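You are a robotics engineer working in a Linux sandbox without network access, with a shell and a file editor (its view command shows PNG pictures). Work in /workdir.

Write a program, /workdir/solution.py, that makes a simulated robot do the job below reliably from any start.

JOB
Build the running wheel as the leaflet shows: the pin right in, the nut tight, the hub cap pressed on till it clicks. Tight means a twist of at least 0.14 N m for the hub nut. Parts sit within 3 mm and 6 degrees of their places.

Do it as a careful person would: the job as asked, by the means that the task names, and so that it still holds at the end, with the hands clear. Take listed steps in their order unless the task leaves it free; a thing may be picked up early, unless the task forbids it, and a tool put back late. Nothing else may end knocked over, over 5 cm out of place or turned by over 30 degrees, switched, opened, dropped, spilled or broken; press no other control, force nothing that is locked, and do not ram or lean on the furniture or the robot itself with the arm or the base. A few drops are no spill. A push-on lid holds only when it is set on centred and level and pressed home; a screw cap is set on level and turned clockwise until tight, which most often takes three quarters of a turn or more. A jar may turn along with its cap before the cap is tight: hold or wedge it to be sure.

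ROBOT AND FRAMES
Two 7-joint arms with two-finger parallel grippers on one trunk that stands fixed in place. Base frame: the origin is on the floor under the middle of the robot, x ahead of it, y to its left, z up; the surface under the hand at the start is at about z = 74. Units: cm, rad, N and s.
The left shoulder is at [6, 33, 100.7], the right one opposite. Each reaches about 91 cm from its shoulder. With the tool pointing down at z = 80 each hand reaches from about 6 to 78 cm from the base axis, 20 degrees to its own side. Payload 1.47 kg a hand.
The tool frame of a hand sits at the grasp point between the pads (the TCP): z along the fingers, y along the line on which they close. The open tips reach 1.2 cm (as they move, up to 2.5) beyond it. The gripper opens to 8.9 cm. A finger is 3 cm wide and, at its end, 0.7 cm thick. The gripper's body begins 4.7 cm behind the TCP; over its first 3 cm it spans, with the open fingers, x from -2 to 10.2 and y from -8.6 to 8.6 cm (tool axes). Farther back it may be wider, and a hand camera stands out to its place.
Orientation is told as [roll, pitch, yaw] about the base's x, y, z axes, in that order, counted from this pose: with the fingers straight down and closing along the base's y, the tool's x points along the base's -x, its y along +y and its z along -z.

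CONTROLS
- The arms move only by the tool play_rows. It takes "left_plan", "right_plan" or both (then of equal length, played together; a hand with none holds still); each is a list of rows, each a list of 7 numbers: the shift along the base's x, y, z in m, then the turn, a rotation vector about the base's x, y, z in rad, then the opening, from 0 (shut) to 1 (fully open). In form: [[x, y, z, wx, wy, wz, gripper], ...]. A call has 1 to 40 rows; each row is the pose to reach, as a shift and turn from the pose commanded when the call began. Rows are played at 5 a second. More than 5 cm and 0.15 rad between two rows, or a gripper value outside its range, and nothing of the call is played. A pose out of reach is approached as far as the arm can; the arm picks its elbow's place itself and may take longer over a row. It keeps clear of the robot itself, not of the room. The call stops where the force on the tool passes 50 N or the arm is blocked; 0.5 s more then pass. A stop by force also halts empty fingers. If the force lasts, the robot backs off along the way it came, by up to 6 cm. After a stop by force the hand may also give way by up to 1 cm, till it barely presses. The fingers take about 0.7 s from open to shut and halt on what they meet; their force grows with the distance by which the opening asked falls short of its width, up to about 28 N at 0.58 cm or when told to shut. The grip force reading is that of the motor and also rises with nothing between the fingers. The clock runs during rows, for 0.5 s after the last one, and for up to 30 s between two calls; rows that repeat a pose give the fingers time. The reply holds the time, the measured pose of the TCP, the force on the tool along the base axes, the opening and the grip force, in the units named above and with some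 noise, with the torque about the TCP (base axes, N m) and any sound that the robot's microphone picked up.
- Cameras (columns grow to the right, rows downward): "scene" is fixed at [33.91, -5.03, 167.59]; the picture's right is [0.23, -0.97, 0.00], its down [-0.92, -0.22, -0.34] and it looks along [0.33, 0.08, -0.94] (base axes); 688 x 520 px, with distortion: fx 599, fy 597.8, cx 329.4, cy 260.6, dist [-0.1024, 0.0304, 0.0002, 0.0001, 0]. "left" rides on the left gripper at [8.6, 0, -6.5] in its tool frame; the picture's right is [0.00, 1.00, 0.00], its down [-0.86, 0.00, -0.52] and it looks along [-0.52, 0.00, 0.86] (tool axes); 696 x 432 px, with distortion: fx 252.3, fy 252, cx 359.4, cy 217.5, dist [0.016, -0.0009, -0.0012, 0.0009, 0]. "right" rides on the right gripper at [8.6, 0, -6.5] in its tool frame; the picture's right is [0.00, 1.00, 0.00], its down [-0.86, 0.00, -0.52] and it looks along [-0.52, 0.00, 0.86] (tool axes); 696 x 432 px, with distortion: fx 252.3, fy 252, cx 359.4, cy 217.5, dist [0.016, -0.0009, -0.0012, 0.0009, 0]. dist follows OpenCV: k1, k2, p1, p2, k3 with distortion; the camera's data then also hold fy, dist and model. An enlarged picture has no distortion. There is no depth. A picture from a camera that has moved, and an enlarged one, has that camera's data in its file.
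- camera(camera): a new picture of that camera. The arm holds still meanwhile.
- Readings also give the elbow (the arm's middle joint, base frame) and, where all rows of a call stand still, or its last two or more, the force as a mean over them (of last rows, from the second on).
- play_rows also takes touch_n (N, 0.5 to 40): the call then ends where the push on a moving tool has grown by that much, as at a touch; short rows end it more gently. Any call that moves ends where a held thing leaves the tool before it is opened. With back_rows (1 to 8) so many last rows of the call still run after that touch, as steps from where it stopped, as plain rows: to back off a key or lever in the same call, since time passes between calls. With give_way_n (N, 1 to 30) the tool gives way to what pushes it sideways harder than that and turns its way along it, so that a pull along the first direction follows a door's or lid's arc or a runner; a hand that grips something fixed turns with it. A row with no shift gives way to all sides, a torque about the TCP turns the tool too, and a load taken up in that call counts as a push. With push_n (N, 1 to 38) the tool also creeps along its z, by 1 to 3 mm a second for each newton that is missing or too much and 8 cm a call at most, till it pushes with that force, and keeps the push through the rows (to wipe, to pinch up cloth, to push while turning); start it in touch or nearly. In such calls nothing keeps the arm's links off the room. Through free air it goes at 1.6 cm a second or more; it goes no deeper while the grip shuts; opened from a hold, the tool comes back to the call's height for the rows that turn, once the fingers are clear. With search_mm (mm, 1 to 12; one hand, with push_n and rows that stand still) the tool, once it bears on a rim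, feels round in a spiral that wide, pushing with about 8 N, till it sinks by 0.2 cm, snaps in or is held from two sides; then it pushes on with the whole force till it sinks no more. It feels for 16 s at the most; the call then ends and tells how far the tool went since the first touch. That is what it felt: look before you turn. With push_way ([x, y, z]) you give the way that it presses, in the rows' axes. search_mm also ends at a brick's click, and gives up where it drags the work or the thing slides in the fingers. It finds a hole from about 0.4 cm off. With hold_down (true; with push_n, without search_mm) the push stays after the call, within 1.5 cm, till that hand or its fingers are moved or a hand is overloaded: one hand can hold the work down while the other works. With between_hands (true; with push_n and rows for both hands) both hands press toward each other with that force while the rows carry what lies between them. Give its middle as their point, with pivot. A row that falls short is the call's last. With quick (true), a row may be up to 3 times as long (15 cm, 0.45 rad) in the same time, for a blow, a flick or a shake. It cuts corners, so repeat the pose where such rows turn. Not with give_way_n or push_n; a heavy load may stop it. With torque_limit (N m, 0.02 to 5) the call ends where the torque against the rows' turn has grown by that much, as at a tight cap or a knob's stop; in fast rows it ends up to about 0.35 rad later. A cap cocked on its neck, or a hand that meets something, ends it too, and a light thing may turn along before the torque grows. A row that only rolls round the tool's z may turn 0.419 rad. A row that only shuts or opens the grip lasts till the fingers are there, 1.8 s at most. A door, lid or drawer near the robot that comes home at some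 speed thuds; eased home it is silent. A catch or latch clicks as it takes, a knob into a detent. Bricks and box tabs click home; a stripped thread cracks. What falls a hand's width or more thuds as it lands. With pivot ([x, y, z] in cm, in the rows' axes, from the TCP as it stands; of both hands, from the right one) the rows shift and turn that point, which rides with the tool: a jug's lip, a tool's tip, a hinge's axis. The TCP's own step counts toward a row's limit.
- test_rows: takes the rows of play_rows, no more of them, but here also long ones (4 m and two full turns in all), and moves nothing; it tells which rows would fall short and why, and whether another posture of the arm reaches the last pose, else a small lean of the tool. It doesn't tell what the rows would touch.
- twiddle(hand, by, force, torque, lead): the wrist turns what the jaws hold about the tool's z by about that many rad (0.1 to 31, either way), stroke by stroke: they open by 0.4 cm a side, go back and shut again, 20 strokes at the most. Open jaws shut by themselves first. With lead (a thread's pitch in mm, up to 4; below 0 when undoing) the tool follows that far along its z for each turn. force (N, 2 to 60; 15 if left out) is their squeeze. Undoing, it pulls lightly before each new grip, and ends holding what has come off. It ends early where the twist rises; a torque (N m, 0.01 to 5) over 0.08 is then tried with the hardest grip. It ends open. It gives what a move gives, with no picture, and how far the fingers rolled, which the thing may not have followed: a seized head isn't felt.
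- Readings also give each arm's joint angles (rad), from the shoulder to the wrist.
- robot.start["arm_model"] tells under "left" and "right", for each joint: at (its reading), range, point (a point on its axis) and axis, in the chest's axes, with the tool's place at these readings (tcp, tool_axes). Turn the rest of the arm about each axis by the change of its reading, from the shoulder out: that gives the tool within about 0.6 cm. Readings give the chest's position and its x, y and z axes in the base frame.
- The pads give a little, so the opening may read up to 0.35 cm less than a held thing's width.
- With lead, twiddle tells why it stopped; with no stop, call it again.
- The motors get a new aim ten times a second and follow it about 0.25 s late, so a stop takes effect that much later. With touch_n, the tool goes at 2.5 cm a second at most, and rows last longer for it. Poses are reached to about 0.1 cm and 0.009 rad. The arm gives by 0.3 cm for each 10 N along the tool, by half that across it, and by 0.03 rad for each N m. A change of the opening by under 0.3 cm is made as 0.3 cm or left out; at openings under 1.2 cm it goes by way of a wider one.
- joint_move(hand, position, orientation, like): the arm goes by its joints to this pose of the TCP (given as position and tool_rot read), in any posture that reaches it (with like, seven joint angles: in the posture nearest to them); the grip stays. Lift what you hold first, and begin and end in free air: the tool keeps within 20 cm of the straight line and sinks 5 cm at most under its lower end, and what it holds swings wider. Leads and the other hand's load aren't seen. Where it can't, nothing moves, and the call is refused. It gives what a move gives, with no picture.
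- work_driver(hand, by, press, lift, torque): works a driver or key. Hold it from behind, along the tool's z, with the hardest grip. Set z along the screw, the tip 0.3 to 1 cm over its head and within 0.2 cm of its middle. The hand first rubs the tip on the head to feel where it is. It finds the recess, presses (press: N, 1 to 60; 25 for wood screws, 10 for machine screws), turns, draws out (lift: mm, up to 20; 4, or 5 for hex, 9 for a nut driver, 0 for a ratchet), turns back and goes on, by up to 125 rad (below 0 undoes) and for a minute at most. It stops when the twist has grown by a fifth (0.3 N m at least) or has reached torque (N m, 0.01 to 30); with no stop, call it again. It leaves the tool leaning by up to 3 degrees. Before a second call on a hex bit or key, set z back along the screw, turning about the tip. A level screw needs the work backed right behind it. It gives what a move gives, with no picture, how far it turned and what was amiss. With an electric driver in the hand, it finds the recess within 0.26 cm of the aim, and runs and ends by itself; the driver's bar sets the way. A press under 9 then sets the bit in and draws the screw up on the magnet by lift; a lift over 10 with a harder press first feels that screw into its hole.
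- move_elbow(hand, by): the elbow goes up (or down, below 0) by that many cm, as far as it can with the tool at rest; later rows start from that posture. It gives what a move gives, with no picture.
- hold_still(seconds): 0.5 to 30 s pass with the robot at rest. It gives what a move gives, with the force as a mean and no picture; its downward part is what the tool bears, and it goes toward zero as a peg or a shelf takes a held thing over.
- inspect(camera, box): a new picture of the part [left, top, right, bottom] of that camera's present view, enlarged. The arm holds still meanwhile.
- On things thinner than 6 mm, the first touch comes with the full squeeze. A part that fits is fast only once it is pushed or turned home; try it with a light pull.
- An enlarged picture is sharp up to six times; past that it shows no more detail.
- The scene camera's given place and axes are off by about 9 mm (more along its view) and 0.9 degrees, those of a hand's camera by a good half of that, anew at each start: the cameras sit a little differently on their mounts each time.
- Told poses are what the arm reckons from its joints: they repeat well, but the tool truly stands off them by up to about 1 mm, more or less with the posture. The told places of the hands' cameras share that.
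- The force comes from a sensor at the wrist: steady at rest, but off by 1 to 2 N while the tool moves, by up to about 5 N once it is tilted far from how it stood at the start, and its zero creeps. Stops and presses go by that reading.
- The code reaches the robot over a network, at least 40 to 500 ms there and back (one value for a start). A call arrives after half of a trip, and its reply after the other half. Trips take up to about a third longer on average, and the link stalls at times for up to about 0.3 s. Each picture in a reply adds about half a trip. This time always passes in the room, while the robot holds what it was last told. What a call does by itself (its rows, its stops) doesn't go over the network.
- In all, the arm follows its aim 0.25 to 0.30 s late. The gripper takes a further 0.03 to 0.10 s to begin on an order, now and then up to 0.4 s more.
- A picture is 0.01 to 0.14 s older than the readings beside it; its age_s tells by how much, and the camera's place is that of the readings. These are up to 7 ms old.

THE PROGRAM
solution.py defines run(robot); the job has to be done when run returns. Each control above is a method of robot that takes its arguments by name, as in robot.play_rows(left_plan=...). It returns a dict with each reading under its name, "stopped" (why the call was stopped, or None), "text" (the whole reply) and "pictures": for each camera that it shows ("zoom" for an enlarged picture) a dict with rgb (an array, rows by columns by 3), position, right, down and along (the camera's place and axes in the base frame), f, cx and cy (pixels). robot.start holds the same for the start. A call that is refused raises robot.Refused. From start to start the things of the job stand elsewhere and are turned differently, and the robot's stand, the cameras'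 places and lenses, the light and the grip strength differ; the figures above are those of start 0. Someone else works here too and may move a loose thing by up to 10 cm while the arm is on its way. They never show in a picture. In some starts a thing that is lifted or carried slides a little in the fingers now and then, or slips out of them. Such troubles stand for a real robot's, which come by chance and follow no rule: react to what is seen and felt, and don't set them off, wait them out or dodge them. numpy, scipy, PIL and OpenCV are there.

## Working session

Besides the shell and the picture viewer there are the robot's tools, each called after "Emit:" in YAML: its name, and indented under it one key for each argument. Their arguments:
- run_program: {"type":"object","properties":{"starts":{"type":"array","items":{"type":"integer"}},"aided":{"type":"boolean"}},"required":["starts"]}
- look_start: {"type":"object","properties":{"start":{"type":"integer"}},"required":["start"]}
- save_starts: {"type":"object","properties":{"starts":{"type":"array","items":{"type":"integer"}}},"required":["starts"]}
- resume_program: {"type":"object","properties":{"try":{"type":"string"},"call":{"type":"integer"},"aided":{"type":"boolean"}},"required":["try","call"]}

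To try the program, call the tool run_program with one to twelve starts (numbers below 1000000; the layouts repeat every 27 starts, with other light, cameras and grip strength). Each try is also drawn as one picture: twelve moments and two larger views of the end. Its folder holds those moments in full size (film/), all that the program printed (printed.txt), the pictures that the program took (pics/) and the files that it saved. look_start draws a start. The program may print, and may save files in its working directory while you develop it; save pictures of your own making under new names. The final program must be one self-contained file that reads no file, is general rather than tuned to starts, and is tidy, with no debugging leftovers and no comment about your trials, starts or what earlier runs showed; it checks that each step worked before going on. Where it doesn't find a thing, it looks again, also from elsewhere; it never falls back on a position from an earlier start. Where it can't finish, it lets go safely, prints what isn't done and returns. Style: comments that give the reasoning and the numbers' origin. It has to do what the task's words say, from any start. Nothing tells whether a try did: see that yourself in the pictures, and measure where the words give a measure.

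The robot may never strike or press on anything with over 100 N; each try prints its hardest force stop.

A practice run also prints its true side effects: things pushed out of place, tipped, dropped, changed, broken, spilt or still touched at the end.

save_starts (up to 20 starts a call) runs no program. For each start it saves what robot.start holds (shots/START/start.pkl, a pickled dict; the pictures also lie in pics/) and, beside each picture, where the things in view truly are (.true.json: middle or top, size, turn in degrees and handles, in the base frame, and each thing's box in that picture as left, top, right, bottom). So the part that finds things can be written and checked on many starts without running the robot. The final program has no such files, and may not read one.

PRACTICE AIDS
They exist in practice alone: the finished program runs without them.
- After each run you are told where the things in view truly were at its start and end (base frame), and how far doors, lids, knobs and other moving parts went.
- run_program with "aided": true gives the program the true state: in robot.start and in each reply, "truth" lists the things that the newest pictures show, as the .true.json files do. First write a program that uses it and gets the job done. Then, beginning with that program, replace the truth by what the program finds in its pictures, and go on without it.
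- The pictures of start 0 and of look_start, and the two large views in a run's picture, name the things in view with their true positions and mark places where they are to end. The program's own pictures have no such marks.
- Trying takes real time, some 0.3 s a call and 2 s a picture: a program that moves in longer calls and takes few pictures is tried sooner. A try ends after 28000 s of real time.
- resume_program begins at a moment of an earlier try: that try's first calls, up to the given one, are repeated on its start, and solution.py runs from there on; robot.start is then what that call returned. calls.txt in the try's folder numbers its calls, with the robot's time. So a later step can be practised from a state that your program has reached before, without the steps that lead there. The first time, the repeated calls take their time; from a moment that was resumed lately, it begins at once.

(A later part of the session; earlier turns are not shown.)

```bash
cd /workdir; cat src/28_poses.py src/30_arm.py
```

```text
# ---------------------------------------------------------------- how a loose thing lies

SURE = 0.55     # the least share of its outline that a thing must show to count as found
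FAIR = 0.47     # the same for a second look, and for wood that is seen against wood
THERE = 0.38    # and for a feature that is known to be close by
CLEAR = 3       # where a thing may have gone, its edges have to stand out of the grain by this factor


def rough_pose(shape, p, way):
    """A thing's likely pose from the middle of its patch of colour and the direction of that patch's length."""
    if shape.name == "foot":
        R = frame(way * np.sign(way[1]), Z)
        return shape.at(p + R @ [4, 0, -0.6], R)
    if shape.name == "upright":
        way = way * np.sign(way[0])
        return shape.at(p - 7.3 * way - 0.4 * Z, frame(np.cross(Z, way), way))
    return shape.at(p - 3.3 * Z * (shape.name == "drum"), np.eye(3))


def close_up(thing):
    """Where to aim at a thing, how many cm the picture is to span, and from how far."""
    middle, size, distance = {"foot": ((-4, 0, 1), 22, 30), "upright": ((-2, 0, 7.5), 20, 28), "drum": ((0, 0, 3), 25, 32),
                              "pin": ((0, 0, 0), 16, 24)}.get(thing.name, ((0, 0, 0), 7, 22))
    return thing.point(*middle), size, distance


def trial_poses(guess, middle, views):
    """Groups of poses in which a thing may lie about this middle, the likelier group first."""
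    if guess.name in ("foot", "upright"):
        ends = [guess, guess.at(guess.p - middle).carried(middle, turn(Z, 180))]
        yield from ([end] for end in ends)
        if guess.name == "upright":     # after a fall it may lie askew on other things, on its side or face down
            askew = [(roll, slope, 0.8) for roll in (0, 22, -22, 44, -44) for slope in (0, 16, -16) if roll or slope]
            for ways in askew, [(101, 0, 0), (-101, 0, 0), (180, -27, 2)]:
                turns = [(end.point(0, 0, 7.3) + rise * Z, end.R @ turn(Y, slope) @ turn(Z, roll))
                         for end in ends for roll, slope, rise in ways]
                yield [guess.at(p - 7.3 * R[:, 2], R) for p, R in turns]
    elif guess.name == "drum":
        yield [guess]
        # It may rest on the board's edge or on a peg.
        yield [guess] + [guess.at(guess.p + Z, turn(Z, yaw) @ turn(Y, 11)) for yaw in range(0, 360, 60)]
    elif guess.name == "pin":
        # The red head is known; the shaft is tried all round it, level or sloping over an edge.
        turns = np.array([turn(Z, yaw) @ turn(Y, 90 - slope) for yaw in range(0, 360, 3) for slope in range(-16, 21, 4)])
        lines = np.concatenate([line for solid in guess.solids for line in solid.lines(-30 * X)])
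        outlines = middle + np.einsum("mij,nkj->mnki", turns, lines)
        score = sum(support(view, view.tones, outlines, 0.15) for view in views)
        for _ in range(3):
            best = turns[np.argmax(score)]
            score[turns[:, :, 2] @ best[:, 2] > 0.98] = 0
            yield [guess.at(middle, best)]
    else:
        both = guess.name in ("cap", "nut")     # their two ends differ
        yield [guess.at(middle, turn(Y, tilt)) for tilt in (0, 180)[:1 + both]]
        yield [guess.at(middle, turn(Z, yaw) @ turn(Y, tilt)) for tilt, yaws in (
            (90, range(0, 180 + 180 * both, 30)), (20, range(0, 360, 60)), (155, range(0, 360 * both, 60)),
            (42, range(0, 360 * (guess.name in ("washer", "bearing")), 45))) for yaw in yaws]


def fit_loose(guess, middle, views, others):
    """The pose that explains the most edge, and the share of the outline that it explains."""
    sweep = {"foot": [2.5, 2.5, 0], "upright": [2, 2, 1], "drum": [2.5, 2.5, 1], "pin": None}.get(guess.name, [0.8] * 3)
    results = []

    def best_of(trials, sweep, level=False):
        for trial in trials:
            thing, share = trial.fit(views, [1, 1, 1] + [0.3 if level else 12] * 3, others, sweep=sweep, clear=CLEAR)
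            results.append((thing.merit(views, share + 0.13 * level), thing, share))
        return max(results, key=lambda result: result[0])[1:]

    for k, group in enumerate(trial_poses(guess, middle, views)):
        # Round parts mostly stand level. Glints can mimic a tilt, so a tilted pose has to fit clearly better.
        thing, share = best_of(group, sweep, level=k == 0 and guess.name in BORE)
        if share > 0.8:
            return thing, share
    if guess.name == "drum" and share < SURE:
        # After a fall it may stand on its tread, with the same silhouette either way round.
        for _, p, way in patches(views[:1], "drum"):
            turns = [turn(Z, heading(way) + yaw) @ turn(Y, tilt) for yaw in (83, 90, 97) for tilt in (82, 90, 98)]
            thing, _ = best_of([guess.at(p + 6.3 * Z - 3.1 * R[:, 2], R) for R in turns], [5, 5, 0.7])
            thing, share = best_of([thing.at(thing.point(0, 0, 6.2), thing.R @ turn(X, 180))], None)
    return thing, share


# ---------------------------------------------------------------- one arm and its camera

OPEN = 8.88          # cm, the full opening
ELBOW_LIMIT = -34.4  # till the wall's place is known, the right elbow keeps beside its shoulder
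CAMERA_AT = np.array([8.6, 0.0, -6.5])                       # as built, in the tool frame
CAMERA_AXES = np.stack([Y, unit([-0.856, 0, -0.517]), unit([-0.517, 0, 0.856])], 1)


def finger_outline(side):
    """Edges of one fully open finger against the room, in the tool frame (measured in hand pictures).
    They run clockwise in the picture, so that their normals point from the black finger to the room."""
    edges = [([1.6, 5.07, -0.37], [1.6, 5.07, 0.63], 15), ([1.4, 4.92, 1.18], [1.4, 4.67, 1.18], 6),
             ([0.9, 4.42, 1.13], [-0.9, 4.42, 1.13], 20), ([-1.47, 4.42, 0.43], [-1.47, 4.42, -2.2], 30)]
    return np.concatenate([segment(*(np.array([a, b]) * [1, side, 1])[::-side], n) for a, b, n in edges])


class Arm:
    def __init__(self, robot, side):
        self.robot, self.side = robot, side
        self.mirror = 1 if side == "right" else -1
        model, chest = robot.start["arm_model"][side], np.array(robot.start["chest axes"]).T
        origin = np.array(robot.start["chest position"])
        self.zero, self.limits = np.array(model["at"]), np.array(model["range"])
        self.points = np.array(model["point"]) @ chest.T + origin
        self.axes = unit(np.array(model["axis"]) @ chest.T)
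        self.tool = (chest @ model["tcp"] + origin,
                     Rotation.from_matrix(chest @ np.array(model["tool_axes"]).T).as_matrix())
        self.lens = robot.start["pictures"][side]
        self.lens = View(self.lens, np.zeros(3), np.eye(3))
        self.camera_at, self.camera_axes = CAMERA_AT, CAMERA_AXES
        self.both = [self]      # every reply tells of both arms
        self.elbow_limit = ELBOW_LIMIT if side == "right" else -99      # the least y for the elbow
        self.clicks = 0         # how many the microphone has picked up during this arm's moves
        self.read(robot.start)
        self.grip = self.opening
        self.load = None        # what the fingers hold, in the tool frame

    def read(self, reply):
        for arm in self.both:
            side = arm.side
            arm.p = np.array(reply[side + "_position"], float)
            arm.R = Rotation.from_euler("xyz", reply[side + "_tool_rot"]).as_matrix() @ DOWN
            arm.q = np.array(reply[side + "_joint angles"], float)
            arm.opening = reply[side + "_opening"]
            arm.force = np.array(reply.get(side + "_mean force", reply[side + "_wrist_force"]), float)
        self.clicks += len(re.findall("heard:.*(snap|click)", reply.get("text", "")))
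        self.at_rest = False
        dbg_reply(self, reply)  #DBG
        return reply

    def hand(self):
        return hand_shape(round(10 * self.opening))[0].at(self.p, self.R)

    def fingers(self):
        return Thing("fingers", self.hand().solids[:4], p=self.p, R=self.R)

    def held(self):
        return self.load.carried(self.p, self.R)

    def skin(self, opening=None):
        """Points on the hand and on what it holds, in the tool frame."""
        points = hand_shape(round(10 * (self.opening if opening is None else opening)))[1]
        return points if self.load is None else np.concatenate([points, self.load.skin(0.8)])

    # Kinematics, from the arm model.

    def forward(self, q):
        R, t, points, axes = np.eye(3), np.zeros(3), [], []
        for point, axis, change in zip(self.points, self.axes, q - self.zero):
            points.append(R @ point + t)
            axes.append(R @ axis)
            step = rotation(axis * change)
            R, t = R @ step, t + R @ (point - step @ point)
        return R @ self.tool[0] + t, R @ self.tool[1], np.array(points), np.array(axes)

    def solve(self, p, R, q):
        """Joint angles for a pose, found from the guess q, with the elbow up and off the wall; None if out of reach."""
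        q = np.array(q, float)
        for k in range(60):
            here, turned, points, axes = self.forward(q)
            error = np.r_[(p - here) / 30, rotvec(R @ turned.T)]
            J = np.vstack([np.cross(axes, here - points).T / 30, axes.T])
            inverse = J.T @ np.linalg.inv(J @ J.T + 1e-4 * np.eye(6))
            free = np.eye(7) - inverse @ J      # the swing of the elbow, which leaves the tool where it is
            step = inverse @ error - 0.7 * q[2] * free[2] * (k < 45)
            inward = np.r_[np.cross(axes[:3], points[3] - points[:3])[:, 1], np.zeros(4)]
            past = self.elbow_limit - points[3, 1]
            step += free @ inward * max(past - inward @ step, 0) / (inward @ free @ inward + 0.1)
            q = np.clip(q + step * min(1, 0.4 / (np.abs(step).max() + 1e-9)),
                        self.limits[:, 0] + 0.08, self.limits[:, 1] - 0.08)
            if np.abs(step).max() < 2e-3 and norm(error) < 1e-3:
                break
        # An elbow straighter than 0.6 rad leaves no reach in hand for small corrections.
        return q if norm(error) < 2e-3 and q[3] > 0.6 and past < 0.3 else None

    def posture(self, p, R):
        """An elbow-up posture for a pose, with the wrist joint above the line of the tool."""
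        flange = p - 24.7 * R[:, 2] - self.points[0]
        bearing = self.mirror * np.arctan2(flange[1], flange[0])
        best = None
        wrists = ((0, 1.1), (-1.2, 0.8), (1.2, 0.8), (-2.2, 1.2), (2.2, 1.2))
        for fifth, sixth in wrists if R[2, 2] > -0.9 else wrists[:1]:
            q = np.array([bearing, 0.5, 0, 1.7, fifth, sixth, 0])
            _, turned, _, axes = self.forward(q)
            q[6] = rotvec(R @ (swing(turned[:, 2], R[:, 2]) @ turned).T) @ R[:, 2] * (axes[6] @ turned[:, 2])
            q = self.solve(p, R, q)
            if q is not None:
                cost = abs(q[2]) + 0.2 * abs(q[4]) + 2 * max(0, -q[5] - 0.3) + max(0, abs(q[6]) - 2.7)
                if best is None or cost < best[0]:
                    best = cost, q
        return None if best is None or best[0] > 1.2 else best[1]

    # Moves.

    def play(self, rows, **options):
        return self.read(self.robot.play_rows(**{self.side + "_plan": rows}, **options))

    def row(self, shift=np.zeros(3), spin=np.zeros(3)):
        return [*map(float, shift / 100), *map(float, spin), float(np.clip(self.grip / OPEN, 0, 1))]

    def move(self, p, R=None, step=3.5, rest=0, **options):
        """Straight to a pose, `step` cm a row, then `rest` rows of standing still."""
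        while True:
            shift, spin = np.array(p) - self.p, rotvec((self.R if R is None else R) @ self.R.T)
            n = int(max(1, np.ceil(norm(shift) / step), np.ceil(norm(spin) / 0.13)))
            rows = [self.row(shift * k / n, spin * k / n) for k in range(1, n + 1)] + [self.row(shift, spin)] * rest
            reply = self.play(rows[:40], **options)
            if not self.balked(reply) and (reply["stopped"] or n <= 40):
                return reply

    def balked(self, reply):
        """Empty fingers that a push has wedged onto the axle count as holding it, which ends the next move early."""
        return self.load is None and "left the tool" in str(reply["stopped"])

    def settle(self, p, R=None, within=0.04, tries=3, **options):
        """Move, then correct the millimetre of play in the joints by the readings."""
        for _ in range(tries):
            reply = self.move(p, R, **options)
            if reply["stopped"] or norm(self.p - p) < within:
                break
        return reply

    def jaws(self, opening, rows=1):
        self.grip = opening
        if self.balked(self.play([self.row()] * rows)):
            self.play([self.row()] * rows)

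    def shift(self, way, step=3.5, rest=0, **options):
        """Move by this much from the pose last asked for, so that no play is taken up sideways."""
        goal, n = self.p + way, min(int(np.ceil(norm(way) / step)), 40 - rest) or 1
        reply = self.play([self.row(way * min(k + 1, n) / n) for k in range(n + rest)], **options)
        return self.move(goal, step=step, rest=rest, **options) if self.balked(reply) else reply

    def joints_to(self, p, R, q):
        orientation = Rotation.from_matrix(R @ DOWN).as_euler("xyz")
        return self.read(self.robot.joint_move(hand=self.side, position=list(map(float, p)),
                                               orientation=list(map(float, orientation)), like=list(map(float, q))))

    def feel(self, seconds=0.5):
        self.read(self.robot.hold_still(seconds=seconds))
        self.at_rest = True
        return self.force

    # Pictures. Their pose comes from the tool's readings and the calibrated mount.

    def eye(self, p=None, R=None):
        p, R = (self.p, self.R) if p is None else (p, R)
        return p + R @ self.camera_at, R @ self.camera_axes

    def enlarge(self, box):
        if not self.at_rest:
            self.feel()     # the arm creeps a few tenths of a millimetre just after a move
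        picture = self.robot.inspect(camera=self.side, box=[int(b) for b in box])["pictures"]["zoom"]
        view = View(picture, *self.eye())
        view.screens = [self.fingers()] + ([] if self.load is None else [self.held()])
        dbg_view(self, view)  #DBG
        return view

    def zoom(self, point, size):
        """An enlarged picture, `size` cm high at that point; six times is the most that stays sharp."""
        self.lens.C, self.lens.R = self.eye()
        whole = np.array(self.lens.rgb.shape[1::-1])
        half = whole / 2 * np.clip(size * self.lens.scale(point) / whole[1], 1 / 6, 0.95)
        middle = np.clip(self.lens.pixel(point), half, whole - half)
        return self.enlarge(np.r_[middle - half, middle + half])

    def calibrate(self):
        """The camera sits up to about a centimetre off its nominal mount. The open fingers are the one
        thing in view whose place in the tool frame is known, so the mount is fitted to their edges."""
        views = [self.enlarge(box) for box in ([130, 240, 310, 432], [410, 240, 590, 432])]
        for view in views:
            view.C, view.R = np.zeros(3), np.eye(3)

        def edges(view, p, R):
            return p + (finger_outline(1 if view is views[1] else -1) - CAMERA_AT) @ CAMERA_AXES @ R.T

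        (p, R), share = locate(views, edges, (np.zeros(3), np.eye(3)), [0.8] * 3 + [0.4] * 3, sweep=[2, 2, 2],
                               reaches=(14, 8, 5, 3), image=lambda view: view.tones.max(2))
        if share > 0.85:
            self.camera_axes = CAMERA_AXES @ R.T
            self.camera_at = CAMERA_AT - self.camera_axes @ p
        dbg(self.side, 'cal', self.camera_at - CAMERA_AT, np.degrees(rotvec(self.camera_axes @ CAMERA_AXES.T)), share)  #DBG
        return share > 0.85
```

```bash
cd /workdir; cat src/35_bench.py
```

```text
# ---------------------------------------------------------------- the bench: what lies where, and moving among it

SIGHT = turn(Y, -20) @ Z    # the line of sight in the tool frame: that far off its z, the fingers are out of the picture


def clearance(points, obstacles):
    return min(obstacle.distance(points).min() for obstacle in obstacles)


class Bench:
    """The two arms, and what they have seen of the table."""

    def __init__(self, robot):
        self.robot = robot
        self.right, self.left = Arm(robot, "right"), Arm(robot, "left")
        self.right.both = self.left.both = [self.right, self.left]
        self.board = None
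        self.fixed = [TABLE]
        self.things = []        # what lies loose, each where it was last seen
        self.missed = []        # the tool's poses at grips that have failed
        self.holding = 0        # the force with which the left hand holds the upright down, if it does
        self.stand = None
        self.joined = []        # what has been put together, told in the stand's frame

    @property
    def stand(self):
        """The frame of foot and upright, once they are joined. The left arm gives a few millimetres under a
        push, and while it holds the upright, the stand goes with it."""
        stand, hand = self.measured
        return stand.at(stand.p + (self.left.p - hand) * [1, 1, 0]) if self.holding else stand

    @stand.setter
    def stand(self, stand):
        self.measured = stand, self.left.p

    def obstacles(self, arm, *but):
        other = self.left if arm is self.right else self.right
        return ([thing for thing in self.fixed + self.things if thing not in but] + self.built()
                + [other.hand()] + ([] if other.load is None else [other.held()]))

    def built(self):
        return [part.carried(self.stand.p, self.stand.R) for part in self.joined]

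    def neighbours(self, thing):
        """What may hide some of a loose thing."""
        return [other for other in self.things + self.built() if other is not thing and other.distance(thing.p) < 10]

    def lying(self, name):
        return [thing for thing in self.things if thing.name == name]

    def update(self, old, new=None):
        """Replace, add or forget a loose thing. Of two alike, the first in the list is used first."""
        place = slice(0, 0) if old not in self.things else slice(self.things.index(old), self.things.index(old) + 1)
        self.things[place] = [new] * (new is not None)
        return new

    def rest_pose(self, arm):
        """High over the near part of the table, out of the other arm's way."""
        return np.array([42.0, -20, 103] if arm is self.right else [40.0, 42, 103]), FAR

    def go(self, arm, p, R):
        """Through free air to a pose, by the joints. The way is checked for hand and load, and if it is
        tight it is bent upward, or led by way of the arm's rest pose."""
        p, obstacles, skin = np.array(p, float), self.obstacles(arm), arm.skin()

        def room(q):
            place, axes, joints, _ = arm.forward(q)
            return min(clearance(place + skin @ axes.T, obstacles), joints[3, 1] - arm.elbow_limit + 3)

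        goal = (p, R, arm.posture(p, R))
        if goal[2] is None:
            raise NoWay("the %s arm does not reach %s" % (arm.side, np.round(p)))
        if room(goal[2]) < 0:
            raise NoWay("there is no room for the %s hand at %s" % (arm.side, np.round(p)))
        margin = min(2.0, room(arm.q) - 0.1, room(goal[2]) - 0.1)
        up, over, rest = [(*pose, arm.posture(*pose)) for pose in (
            (arm.p + 8 * Z - 4 * X, arm.R), (p + 8 * Z - 4 * X, R), self.rest_pose(arm))]
        for stops in [], [up], [over], [up, over], [rest], [up, rest], [rest, over], [up, rest, over]:
            joints = [arm.q] + [stop[2] for stop in stops + [goal]]
            if any(q is None for q in joints) or not all(
                    room(q) > margin for a, b in zip(joints, joints[1:])
                    for q in np.linspace(a, b, 3 + int(14 * np.abs(b - a).max()))[1:]):
                continue
            dbg('go', arm.side, p, len(stops), margin)  #DBG
            if all(self.leg(arm, *stop) for stop in stops + [goal]):
                return
        raise NoWay("no free way for the %s arm to %s" % (arm.side, np.round(p)))

    def leg(self, arm, p, R, q):
        """joint_move wants more room than the hand needs. Where it refuses, a short leg is made in a straight
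        line, which then differs little from the way that was checked."""
        try:
            reply = arm.joints_to(p, R, q)
        except self.robot.Refused:
            dbg('refused', np.abs(q - arm.q).max())  #DBG
            if np.abs(q - arm.q).max() > 0.7:
                return False
            reply = arm.move(p, R, touch_n=12)
        if reply["stopped"]:
            raise Trouble("the %s arm was stopped on its way: %s" % (arm.side, reply["stopped"]))
        return True

    def park(self, arm):
        if norm(arm.p - self.rest_pose(arm)[0]) > 1:
            self.go(arm, *self.rest_pose(arm))

    def let_go(self):
        if self.holding:
            self.stand, self.holding = self.stand, 0
            self.left.jaws(6, 2)
            self.left.move(self.left.p + 6 * Z)
            self.left.move(self.left.p + [-2, 6, 4])
            self.park(self.left)

    def use(self, arm):
        """Make way for an arm: the other one goes to rest, unless it is steadying the upright."""
        if arm is self.left:
            self.park(self.right)
            self.let_go()
        elif not self.holding:
            self.park(self.left)

    def nearer(self, point):
        """The arm for a place: the right one, which does the fitting, as far out as it reaches with ease."""
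        right, left = (norm((point - arm.points[0])[:2]) for arm in (self.right, self.left))
        return self.right if right < max(72, left) else self.left

    def peer(self, arm, point, size, distance, turns, but=None):
        """A picture of a point, `size` cm high there, with the first of these tool axes that is free and in
        reach and has a clear view."""
        obstacles, screens = self.obstacles(arm), self.obstacles(arm, but)
        for R in turns:
            way = R @ SIGHT
            p, sight = point - distance * way - R @ arm.camera_at, point - np.arange(size / 2, distance, 0.5)[:, None] * way
            if (clearance(p + arm.skin() @ R.T, obstacles) > 2.5 and clearance(sight, screens) > 0.7
                    and arm.posture(p, R) is not None):
                with contextlib.suppress(NoWay):
                    self.go(arm, p, R)
                    return arm.zoom(point, size)
        raise NoWay("the %s arm finds no place from which to see %s" % (arm.side, np.round(point)))

    def look(self, arm, point, size, distance, lean=30, unlike=None, but=None):
        """Peer down at the table, with the tool leaning by about `lean`, or else so as to see the point
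        some 30 degrees from the view `unlike`."""
        def cost(R):
            forward, sideways = np.degrees(np.arcsin(R[:, 2] @ outward[:, :2]))
            miss = forward - lean if unlike is None else angle(R @ SIGHT, point - unlike.C) - 32
            return abs(miss) + 0.4 * abs(sideways) + 0.3 * angle(R @ SIGHT, -Z)

        self.use(arm)
        outward = turn(Z, heading(point - arm.points[0]))
        turns = [outward @ turn(Y, -forward) @ turn(X, sideways) @ FAR
                 for forward in range(0, 51, 10) for sideways in (0, -15, 15, -30, 30)]
        return self.peer(arm, point, size, distance, sorted(turns, key=cost), but)

    # Finding things.

    def overview(self, arm, lean=20):
        """The near and the far half of the table on this arm's side, each 32 by 51 cm."""
        y = -16 if arm is self.right else 26
        return [self.look(arm, np.array([x, y, TABLE_Z + 4]), 30, 33, lean) for x in (47, 72)]

    def scene_views(self):
        """The fixed camera's picture in enlarged quarters; it places things to a centimetre or two."""
        views, (rows, columns) = [], self.robot.start["pictures"]["scene"]["rgb"].shape[:2]
        for left, top in itertools.product((0, 0.45), repeat=2):
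            box = np.array([left, top, left + 0.55, top + 0.55]) * [columns, rows, columns, rows]
            picture = self.robot.inspect(camera="scene", box=[int(b) for b in box])["pictures"]["zoom"]
            views.append(View(picture, np.array(picture["position"]),
                              np.stack([picture["right"], picture["down"], picture["along"]], 1)))
        return views

    def sightings(self, views, shape):
        """Rough poses of a part in these views, likeliest first, leaving out what is known to be something else."""
        big = PATCH[shape.name][0] > 20
        seen = [patch for group in ([views] if big else [[view] for view in views]) for patch in patches(group, shape.name)]
        taken, found = self.fixed[3:] + self.things + self.built(), []
        for _, p, way in sorted(seen, key=lambda patch: patch[0]):
            if big or clearance(p + Tube(0.5, (0, 3)).skin(0.3), taken + found) > 0:
                found.append(rough_pose(shape, p, way))
        return found

    def survey(self):
        """Calibrate both cameras, find the board, and note roughly where each part lies."""
        for arm, y in (self.right, -10), (self.left, 25):
            # The arms begin with their elbows out, close to the wall; this posture has them upright.
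            for x in 45, 40, 50:
                p = np.array([x, y, 100.0])
                arm.joints_to(p, DOWN, arm.posture(p, DOWN))
                if arm.opening < OPEN - 0.1:
                    arm.jaws(OPEN)
                if arm.calibrate():
                    break
            else:
                raise Trouble("the %s camera does not show its own fingers clearly" % arm.side)
        for lean in 20, 35, 10:
            views = self.overview(self.left, lean) + self.overview(self.right, lean)
            for _, p, way in patches(views, "board"):
                guess = BOARD.at(p, frame(way * np.sign(way[1]), Z))
                board, share = guess.fit(views, [1, 1, 0, 0, 0, 2], sweep=[3, 3, 0], reaches=(16, 9, 5, 3))
                dbg('board', board.p, board.R[:, 0], share)  #DBG
                if share > 0.2:
                    self.board = board
                    self.right.elbow_limit = board.p[1] + WALL + 13.3      # the forearm bulges 11 cm past the elbow
                    self.fixed += [board] + [thing.carried(board.p, board.R) for thing in [FIXTURES] + KEEP_OUT]
                    for shape in DRUM, FOOT, UPRIGHT, PIN, NUT, WASHER, WASHER, BEARING, BEARING, CAP, SPACER:
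                        self.things += self.sightings(views, shape)[:1]
                    dbg_things(self.things)  #DBG
                    return self.true_up(self.right)
        raise Trouble("the work board was not found")

    def true_up(self, arm):
        """The fingers pin the camera down only near themselves; it may still be turned by half a degree about
        them. That shows as a small part seeming to shift while the camera comes straight toward it."""
        for guess in self.lying("washer") + self.lying("bearing"):
            views = [self.look(arm, guess.p, 7, distance, 20, but=guess) for distance in (42, 17)]
            thing, share = guess.fit(views[1:], [1, 1, 1, 0, 0, 0], sweep=[1.2, 1.2, 0])
            thing = self.settled(thing)
            (far, share), (near, share2) = (thing.fit([view], [1, 1, 0, 0, 0, 0], sweep=[0.6, 0.6, 0]) for view in views)
            lever = views[1].C - views[0].C
            spin = np.cross(lever, near.p - far.p) / (lever @ lever)
            dbg('true_up', far.p, near.p, share, share2, np.degrees(spin @ arm.R))  #DBG
            if min(share, share2) > 0.7 and norm(spin) < 0.035 and norm(lever) < 28:
                change, tips = rotation(spin @ arm.R), 0.8 * Z
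                arm.camera_at, arm.camera_axes = tips + change @ (arm.camera_at - tips), change @ arm.camera_axes
                return

    def examine(self, arm, guess):
        """Look closely at a thing from two sides and fit its pose. None if it is not there."""
        middle, size, distance = close_up(guess)
        views, rays = [], []
        for _ in range(2):
            views.append(self.look(arm, middle, size, distance, unlike=views[0] if views else None, but=guess))
            near = [p for _, p, _ in patches(views[-1:], guess.name) if size < 20 and norm((p - middle)[:2]) < 3]
            if near:
                middle = min(near, key=lambda p: norm(p - middle))
                rays.append((views[-1].C, unit(middle - views[-1].C)))
        middle = crossing(rays) if len(rays) == 2 else middle
        thing, share = fit_loose(guess, middle, views, self.neighbours(guess))
        dbg_found('examine', thing, share)  #DBG
        return self.settled(thing) if share > SURE else None

    def settled(self, thing):
        """A thing that stands or lies level rests on one of a few surfaces, whose heights are known better
        than two pictures tell them."""
        if thing.R[2, 2] < 0 and thing.name in ("washer", "spacer", "bearing"):      # alike at both ends
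            thing = thing.at(thing.p, thing.R @ turn(X, 180))
        axis = thing.R[:, 2]
        level = min(Z, -Z, across(axis, Z) + 1e-9 * X, key=lambda way: angle(axis, way))
        if thing.name == "pin" or angle(axis, level) > 7:      # askew, it can at least not lie within them
            return thing.at(thing.p - Z * np.clip(clearance(thing.skin(), self.fixed[:2]), -0.2, 0))
        thing = thing.at(thing.p, swing(axis, level) @ thing.R)
        on_peg = self.fixed[2].distance(thing.p) < 0.6 and thing.name in ("washer", "bearing")
        surfaces = TABLE_Z + np.array([0, BOARD_TOP, BOARD_TOP + (PEG_SHOULDER if on_peg else 1)])
        gap = min(surfaces + ROUNDING - thing.skin()[:, 2].min(), key=abs)
        return thing.at(thing.p + Z * gap * (abs(gap) < 0.4))

    def find(self, shape, arm=None):
        """A part's exact pose. If it is no longer where it was, the search widens."""
        def searches():
            for guess in self.lying(shape.name)[:1]:
                yield [guess]
                yield self.sightings([self.look(self.nearer(guess.p), guess.p, 30, 33, 20)], shape)
            for lean in 20, 40:
                yield self.sightings(self.overview(self.right, lean), shape)
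                yield self.sightings(self.overview(self.left, lean), shape)
                self.park(self.left)
                yield self.sightings(self.scene_views(), shape)

        for guesses in searches():
            for guess in guesses[:3]:
                self.update(guess, guess)
                try:
                    thing = self.examine(arm or self.nearer(guess.p), guess)
                except NoWay:
                    dbg('examine failed', sys.exc_info()[1])  #DBG
                    thing = None
                if self.update(guess, thing):
                    return thing
        raise Trouble("the %s was not found" % shape.name)
```

```bash
cd /workdir; cat src/40_handle.py
```

```text
# ---------------------------------------------------------------- picking up and putting down

# A grip: what it costs, the tool's axes, the point between the pads, how far the fingertips reach past
# that point, and the width there.
Grip = collections.namedtuple("Grip", "cost R point depth width")

LEANS = np.arange(-25, 51)      # the camera and the hand's box allow these near the table
UPWARD = np.array([leaning(0, lean)[2] for lean in LEANS])      # which way is up at each, in the tool frame


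def off_centre(yaw):
    """The cost of a heading: nothing where the wrist is in the middle of its range."""
    return abs((yaw + 160) % 360 - 180) / 10


def squared(load):
    """A load, in the tool frame, once the pads have centred it and turned it square to themselves."""
    if abs(load.R[1, 2]) > 0.7:     # the upright, held by its axle
        return load
    square = frame(Y, load.R[:, 2] * [1, 0, 1])
    return load.at(load.p * [1, 0, 1], square @ turn(Z, 180 * (load.R[1, 1] < 0)))


def fitting_grips(thing):
    """Grips from which a part can go straight to its place."""
    if thing.name == "upright":
        # 3 cm below the axle, leaning 10 degrees so that the hand's body clears the axle's tip.
        if angle(thing.R[:, 0], -Z) < 50:
            yield Grip(0, thing.R @ turn(Y, -10) @ LEVEL, thing.point(0, 0, 9.4), 0.15, 3.6)
    elif thing.name == "pin":
        # By the head, leaning back over it: at the socket the hand then keeps clear of upright and left hand.
        axis = thing.R[:, 2]
        level = frame(np.cross(axis, Z), -across(Z, axis))
        for lean, along, depth in itertools.product((26, 22), (0.3, 0, -0.3), (0.4, 0.25, 0.1, 0)):
            yield Grip(26 - lean - 10 * along - 40 * depth, level @ turn(Y, -lean),
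                       thing.p - along * axis, depth, 1.6)
    elif angle(thing.R[:, 2], Z) < (100 if thing.name == "drum" else 30):
        # Along the axis, as deep as may be, but short of the face that a nut, cap or drum is to seat with.
        height, width, deepest = {"washer": (0, 2.57, 0.5), "spacer": (0, 1.59, 0.5), "bearing": (0, 2.18, 0.6),
                                  "nut": (0, 2.9, 0.5), "cap": (0, 1.78, 0.4), "drum": (1, 3.34, 0.45)}[thing.name]
        # Parts that slide on with no force may be held a little askew, which adds to the arm's reach.
        leans = (0, 5, 9) if thing.name in ("washer", "spacer") else (0,)
        for yaw, lean, depth in itertools.product(range(-180, 180, 10), leans, np.arange(deepest, 0.05, -0.13)):
            yield Grip(off_centre(yaw) + 3 * lean + 60 * (deepest - depth),
                       frame(-turn(Z, yaw) @ Y, -thing.R[:, 2]) @ turn(Y, lean), thing.point(0, 0, height), depth, width)


def moving_grips(thing):
    """Grips good enough to move a part to a better place, standing it up on the way if need be."""
    if thing.name in ("drum", "upright"):
        yield from fitting_grips(thing)
        if thing.name == "upright" and angle(thing.R[:, 0], -Z) < 50:       # from above, anywhere along its bar
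            for yaw, lean, height in itertools.product((0, 180), (0, 20, -20), (8, 6, 4, 2)):
                yield Grip(1 + abs(lean) / 4 + abs(height - 8), thing.R @ turn(X, yaw) @ turn(Y, lean) @ LEVEL,
                           thing.point(0, 0, height), 0.3, 3.6)
        elif thing.name == "upright" and abs(thing.R[2, 1]) > 0.75:         # on its side: by the axle, to turn that up
            for way, lean, x, depth in itertools.product((1, -1), range(-25, 51, 5), (-3.2, -4), (0.5, 0.35, 0.2)):
                R = leaning(heading(way * thing.R[:, 0]), lean)
                tilt = np.degrees(np.arccos(np.max(UPWARD @ -R.T @ thing.R[:, 0])))
                yield Grip(tilt + 5 / depth, R, thing.point(x, 0, AXLE_HEIGHT), depth, 0.8)
        return
    if thing.name == "pin":
        axis = thing.R[:, 2]
        for side, along, lean in itertools.product((1, -1), (2.8, 3.6, 4.4, 5.2, 0), (0, 15)):
            for depth in (0.3, 0.2, 0.1) if along else (0.5, 0.3):
                yaw = heading(side * axis)
                yield Grip(off_centre(yaw) + lean + 3 * abs(along - 2) - 40 * depth + 30 * (depth < 0.2), leaning(yaw, lean),
                           thing.p - along * axis, depth, 0.6 if along else 1.6)
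        return
    top, tube = thing.R[:, 2], thing.solids[0]
    if 30 < angle(top, Z) < 150:    # on its side, it has to be held past its middle
        yaws, point, depths, needed = (heading(top), heading(-top)), thing.p, (0.55, 0.42, 0.3, 0.2, 0.12), 8
    else:
        point = thing.point(0, 0, tube.heights[int(top[2] > 0)])
        yaws, depths, needed = range(-180, 180, 20), (1, 0.75, 0.55, 0.4, 0.27), 16
    for yaw, lean in itertools.product(yaws, range(-35, 51, 5) if angle(top, Z) > 7 else range(-27, 55, 9)):
        R = leaning(yaw, lean)
        # A leaning finger reaches deeper if the part is held nearer to its lower corner.
        for aside, depth in itertools.product((0, 0.35, 0.7, 1.05)[:4 if lean else 1], depths):
            # Of a tilted part, the lower side of the rim is the one that has to come between the pads.
            middle = point + np.sign(lean) * aside * R[:, 0] - tube.radii[0] * abs(top @ R[:, 1]) * Z
            doubt = max(righting(thing.within(middle + depth * R[:, 2], R))[1], 28)
            yield Grip(off_centre(yaw) + 0.3 * abs(lean) + doubt ** 2 / 12 + 8 * aside + needed / depth,
                       R, middle, depth, 2 * tube.radii[0])


def righting(part):
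    """The lean at which to let go of a round part, told from the fingertips, and the doubt that it will then
    stand. Up to a tilt of about 45 degrees it rocks onto its base, unless the finger's lower corner holds
    it so high that it bounces."""
    cosine, tube = np.clip(UPWARD @ part.R[:, 2], -1, 1), part.solids[0]
    fall = (1.45 * np.abs(UPWARD[:, 0]) + UPWARD @ part.p
            - tube.radii[0] * np.sqrt(1 - cosine ** 2) + tube.heights[0] * np.abs(cosine))
    tilt = np.degrees(np.arccos(cosine))
    doubt = tilt + np.maximum(fall, 0) * np.where(tilt < 60, 60, 15)
    return LEANS[np.argmin(doubt)], doubt.min()


class Hands(Bench):
    def plan_grip(self, arm, thing, grips):
        """The cheapest grip that is free and in reach, with the tool's place for it and the opening to come in
        with; or None. Close quarters cost extra, since they leave less room for error."""
        obstacles = [other for other in self.obstacles(arm, thing) if other.distance(thing.p) < 30]
        options = [(grip.cost + extra, k, grip, gap, margin) for k, grip in enumerate(grips)
                   for extra, gap, margin in ((0, 1.4, 0.35), (25, 0.7, 0.12))]
        reached = {}

        def free(points):
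            for k, other in enumerate(obstacles):
                if other.distance(points).min() < 0.06:
                    obstacles.insert(0, obstacles.pop(k))       # it is likely to block the next grip as well
                    return False
            return True

        @functools.cache
        def widened(width, gap, margin):
            skin = np.concatenate([arm.skin(width), arm.skin(width + gap)])
            return skin + margin * np.sign(skin) * [1, 1, 0]

        for _, _, grip, gap, margin in sorted(options):
            p = grip.point + (grip.depth - fingertips(grip.width)) * grip.R[:, 2]
            key, back, skin = grip.R.round(3).tobytes(), 7 * grip.R[:, 2], widened(grip.width, gap, margin) @ grip.R.T
            if sum(norm(p - place) < 1 and norm(rotvec(grip.R @ R.T)) < 0.2 for place, R in self.missed) > 1:
                continue        # what has failed twice is not tried a third time
            if reached.get(key, True) and all(free(p - k * back + skin) for k in (0, 0.2, 0.5)):
                reached[key] = all(arm.posture(place, grip.R) is not None for place in (p, p - back))
                if reached[key]:
                    dbg('grip', thing.name, 'z', grip.R[:, 2], 'y', grip.R[:, 1], 'depth', grip.depth, 'gap', gap)  #DBG
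                    return grip, p, grip.width + gap
        return None

    def take(self, arm, thing, plan):
        """Grip a thing and lift it. It is looked at once more from just above: that takes out the arm's own
        error in this posture, and shows whether it still lies there."""
        grip, p, opening = plan
        R, width = grip.R, grip.width
        self.use(arm)
        arm.jaws(opening)
        self.go(arm, p - 7 * R[:, 2], R)
        middle, size, _ = close_up(thing)
        view = arm.zoom(middle, 0.8 * size)
        seen, share = thing.fit([view], [0.4, 0.4, 0.02, 0, 0, 1.5], self.neighbours(thing), sweep=[0.5, 0.5, 0],
                                clear=CLEAR)
        dbg_found('above', seen, share)  #DBG
        if share < FAIR:
            raise Trouble("the %s is not where it was" % thing.name)
        change = seen.R @ thing.R.T
        p, R = seen.p + change @ (p - thing.p), change @ R
        self.update(thing, seen)
        self.missed.append((p, R))      # till it has proved good
        arm.move(p - 3.5 * R[:, 2], R)
        if arm.settle(p, R, 0.06, step=1, touch_n=8)["stopped"] and norm(arm.p - p) > 0.25:
            arm.move(p - 7 * R[:, 2], R)
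            raise Trouble("the fingers met something on the way to the %s" % thing.name)
        if grip.depth < 0.2 and clearance(p + 0.25 * R[:, 2] + arm.skin(width) @ R.T, self.fixed[:2] + self.built()[:1]) < 0:
            arm.shift(0.45 * R[:, 2], 0.1, touch_n=2.5)     # a thin thing needs the fingertips right down beside it
        arm.jaws(0, 2)
        if not -0.45 < arm.opening - width < 0.2:
            if arm.opening > 0.2:       # shut fingers may stand on top of it, and they reach out as they open
                arm.jaws(opening)
            arm.move(p - 7 * R[:, 2], R)
            raise Trouble("the fingers did not close on the %s" % thing.name)
        self.update(seen)
        arm.load = squared(seen.within(arm.p, arm.R))
        # Straight up, unless the wheel hangs over it; then back along the way the hand came.
        column = arm.p + arm.skin() @ arm.R.T + np.arange(1, 9)[:, None, None] * Z
        way = Z if clearance(column, self.obstacles(arm)) > 0 else unit(0.1 * Z - R[:, 2])
        arm.shift(1.5 * way, 0.5)
        arm.shift(6.5 * way, 2)
        self.check_load(arm)
        self.missed.pop()

    def check_load(self, arm, view=None):
        """See how the load sits in the fingers now. The pads fix it across them, but it may have slid along
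        them or turned about the line between them. One picture hardly tells how far away it is, so a slide
        is taken to be either downhill or along the fingers."""
        held, pads = arm.held(), arm.p + (fingertips(arm.opening) - 0.5) * arm.R[:, 2]
        # Where to aim, the picture's size, the longest slide looked for, and the slack at right angles to it.
        middle, size, longest, aside = {"upright": ((-2, 0, 7), 17, 5, 0.2), "pin": ((0, 0, -3), 9, 1.4, 0.1),
                                        "drum": ((0, 0, 1.6), 20, 1, 0.03)}.get(held.name, ((0, 0, 0), 4.5, 1.2, 0.02))
        view, fits = view or arm.zoom(held.point(*middle), size), []
        if arm.opening < 0.2:
            self.lost(arm)
        ways = [arm.R[:, 2]] * (angle(arm.R[:, 2], -Z) > 20) + [-Z]
        for tilt, way, slide in [(0, -Z, 0)] + list(itertools.product((0, 4, -4, 9, -9, 16, -16), ways, [longest / 2 + 0.4])):
            axes = frame(arm.R[:, 1], across(way, arm.R[:, 1]))
            start = held.within(pads, np.eye(3)).carried(pads + max(slide - 0.8, 0) * axes[:, 2], turn(arm.R[:, 1], tilt))
            seen, share = start.fit([view], [aside, 0.03, 0.1 + slide, 0.3, 4, 0.3], about=pads, axes=axes,
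                                    sweep=[0, 0, slide] if slide else None)
            # Unmoved is likelier, and a small part's tilt shows too little to be believed lightly.
            share += 0.05 * (not slide) - 0.05 / size * angle(seen.R[:, 2], held.R[:, 2])
            fits.append((seen.merit([view], share), share, seen))
            _, share, seen = max(fits, key=lambda fit: fit[0])
            if share > 0.8 and way[2] == -1:
                break
        dbg_load(arm, seen, share, len(fits))  #DBG
        if share < SURE:
            self.set_down(arm)
            raise Trouble("the %s sat badly in the fingers" % held.name)
        arm.load = seen.within(arm.p, arm.R)

    def lost(self, arm):
        """What has left the fingers is looked for first below them."""
        thing, arm.load = arm.held(), None
        place = close_up(thing)[0] * [1, 1, 0] + (TABLE_Z + PATCH[thing.name][2]) * Z
        self.things.insert(0, rough_pose(thing, place, unit(across(thing.R[:, 2], Z) + 1e-3 * X)))
        raise Trouble("the %s slipped out of the fingers" % thing.name)

    def free_spots(self, arm, radius):
        """Bare places on the table between the robot and the board, nearest to the right hand's work first."""
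        edge = self.board.point(-14.5, 0, 0)
        spots = [np.array([edge[0] - radius - gap, edge[1] + y, TABLE_Z])
                 for y in ((3, 6, 9, 12) if radius > 9 else (-14, -19, -9, -24, -4, 3)) for gap in (0.6, 3, 6)]
        return [spot for spot in spots
                if clearance(spot + Tube(radius + 0.3, (0.1, 4)).skin(0.5), self.things + self.fixed[1:] + self.built()) > 0]

    def set_down(self, arm):
        """Put the load down on a free spot: a round part as near upright as the hand can turn it, the pin level."""
        load = arm.load
        if load.name == "pin":
            lean = LEANS[np.argmin(np.abs(UPWARD @ load.R[:, 2] - 0.07))]      # its head is the thicker end
        elif load.name == "upright":
            lean = LEANS[np.argmin(UPWARD @ load.R[:, 0])]
        else:
            lean = righting(load.at(load.p - fingertips(arm.opening) * Z))[0]
        # The upright is to point away from the robot, as it did in its cradle.
        ahead = -heading(leaning(0, lean) @ load.R[:, 2]) if load.name == "upright" else 0
        spots = self.free_spots(arm, {"drum": 9.5, "upright": 8, "pin": 7.5}.get(load.name, 5))
        for spot, yaw in itertools.product(spots, (0, 40, -40, 90, -90, 140, -140, 180)):
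            R = leaning(ahead + yaw, lean)
            skin = arm.skin() @ R.T
            p = spot - R @ close_up(load)[0] * [1, 1, 0] - Z * (skin[:, 2].min() - 0.05)
            if (clearance(p + skin, self.obstacles(arm, TABLE)) > (0.3 if load.name == "drum" else 0.8)
                    and all(arm.posture(p + rise * Z, R) is not None for rise in (0, 7))):
                try:
                    self.go(arm, p + 7 * Z, R)
                except NoWay:
                    continue
                arm.move(p + 1.2 * Z, R)
                arm.move(p, R, step=0.25, touch_n=4)
                self.things.insert(0, arm.held())
                arm.load = None
                arm.jaws(arm.opening + 1.2, 4)
                arm.shift(7 * Z, 2)
                return
        raise Trouble("there is no free spot for the %s" % load.name)

    def relocate(self, thing):
        grips = list(moving_grips(thing))
        first = self.nearer(thing.p)
        for arm in first, first, self.left if first is self.right else self.right:
            self.use(arm)
            plan = self.plan_grip(arm, thing, grips)
            if plan:
                self.take(arm, thing, plan)
                return self.set_down(arm)
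            self.let_go()
        self.nudge(first, thing)

    def nudge(self, arm, thing):
        """Shove a thing that no grip can get at 3 cm into the open and, by choice, nearer: with the flat of the
        shut fingers, or with their edge as they lean over it."""
        self.use(arm)
        obstacles = [other for other in self.obstacles(arm, thing) if other.distance(thing.p) < 30]
        middle = thing.point(0, 0, {"upright": 12, "drum": 3.1}.get(thing.name, 0))
        radius = 1.8 if thing.name == "upright" else thing.solids[0].radii[0]
        around, skin = circle(radius + 2, -0.4)[:, 0], arm.skin(0)
        beyond = (middle - arm.points[0]) * [1, 1, 0]
        beyond *= max(0, 1 - 60 / norm(beyond))       # the hand stands straight up to 60 cm from the shoulder

        def crowding(way):
            places = middle + np.array([1, 2, 3])[:, None, None] * way + around
            return sum(np.count_nonzero(other.distance(places) < 0) for other in obstacles) + 3 * beyond @ way

        ways = sorted((turn(Z, yaw) @ X for yaw in range(0, 360, 15)), key=crowding)
        for way, lean, side, rise in itertools.product(ways, (0, 25, 45, 58), (90, -90, 180), (-0.3, -0.08, 0.3)):
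            R = leaning(heading(way) + side, lean)
            toe = R @ [-1.45 * (lean > 0), 0, fingertips(0)]        # the fingers' lowest point
            starts = (middle - gap * way + rise * Z - toe for gap in radius + np.arange(0.2, 4, 0.2))
            p = next((p for p in starts if thing.distance(p + skin @ R.T).min() > 0.3), None)
            if p is None or thing.distance(p + 0.8 * way + skin @ R.T).min() > -0.05:      # it would pass over it
                continue
            path = [p + 2.2 * Z - 5 * R[:, 2], p + 2.2 * Z, p, p + 1.7 * way, p + 3.4 * way, p + 3 * way + 2.2 * Z]
            if (all(clearance(place + skin @ R.T, obstacles) > 0.1 for place in path)
                    and all(arm.posture(place, R) is not None for place in path[::2])):
                dbg('nudge', thing.name, way, lean, side, rise)  #DBG
                arm.jaws(0)
                self.go(arm, path[0], R)
                arm.move(path[1], R)
                if not arm.settle(p, R, 0.06, step=0.5, touch_n=5)["stopped"]:
                    arm.shift(3.4 * way, 0.2, touch_n=8)
                    self.update(thing, thing.at(thing.p + 3 * way))
                arm.shift(2.2 * Z - 0.4 * way, 1)
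                arm.shift(-5 * R[:, 2], 2)
                arm.jaws(4)
                return
        self.update(thing)
        self.things.append(thing)       # if it is one of two alike, the other now comes first
        raise Trouble("neither hand can get at the %s" % thing.name)

    def recover(self):
        """After a failed step: note what has left the fingers, and draw the hands back into free air."""
        if self.holding and self.left.opening < 3:
            self.let_go()
        for arm in [self.right] + [self.left] * (not self.holding):
            if arm.load is not None and arm.opening < 0.2:
                with contextlib.suppress(Trouble):
                    self.lost(arm)
            if arm.load is None and arm.opening < 0.2 or clearance(arm.p + arm.skin() @ arm.R.T, self.obstacles(arm)) < 2:
                arm.shift(-7 * arm.R[:, 2] if arm.load is None or arm.R[2, 2] > -0.3 else 6 * Z, 1, touch_n=15)
            if arm.load is None and arm.opening < 0.2:
                arm.jaws(4)
        if self.left.load is not None:
            self.set_down(self.left)
```

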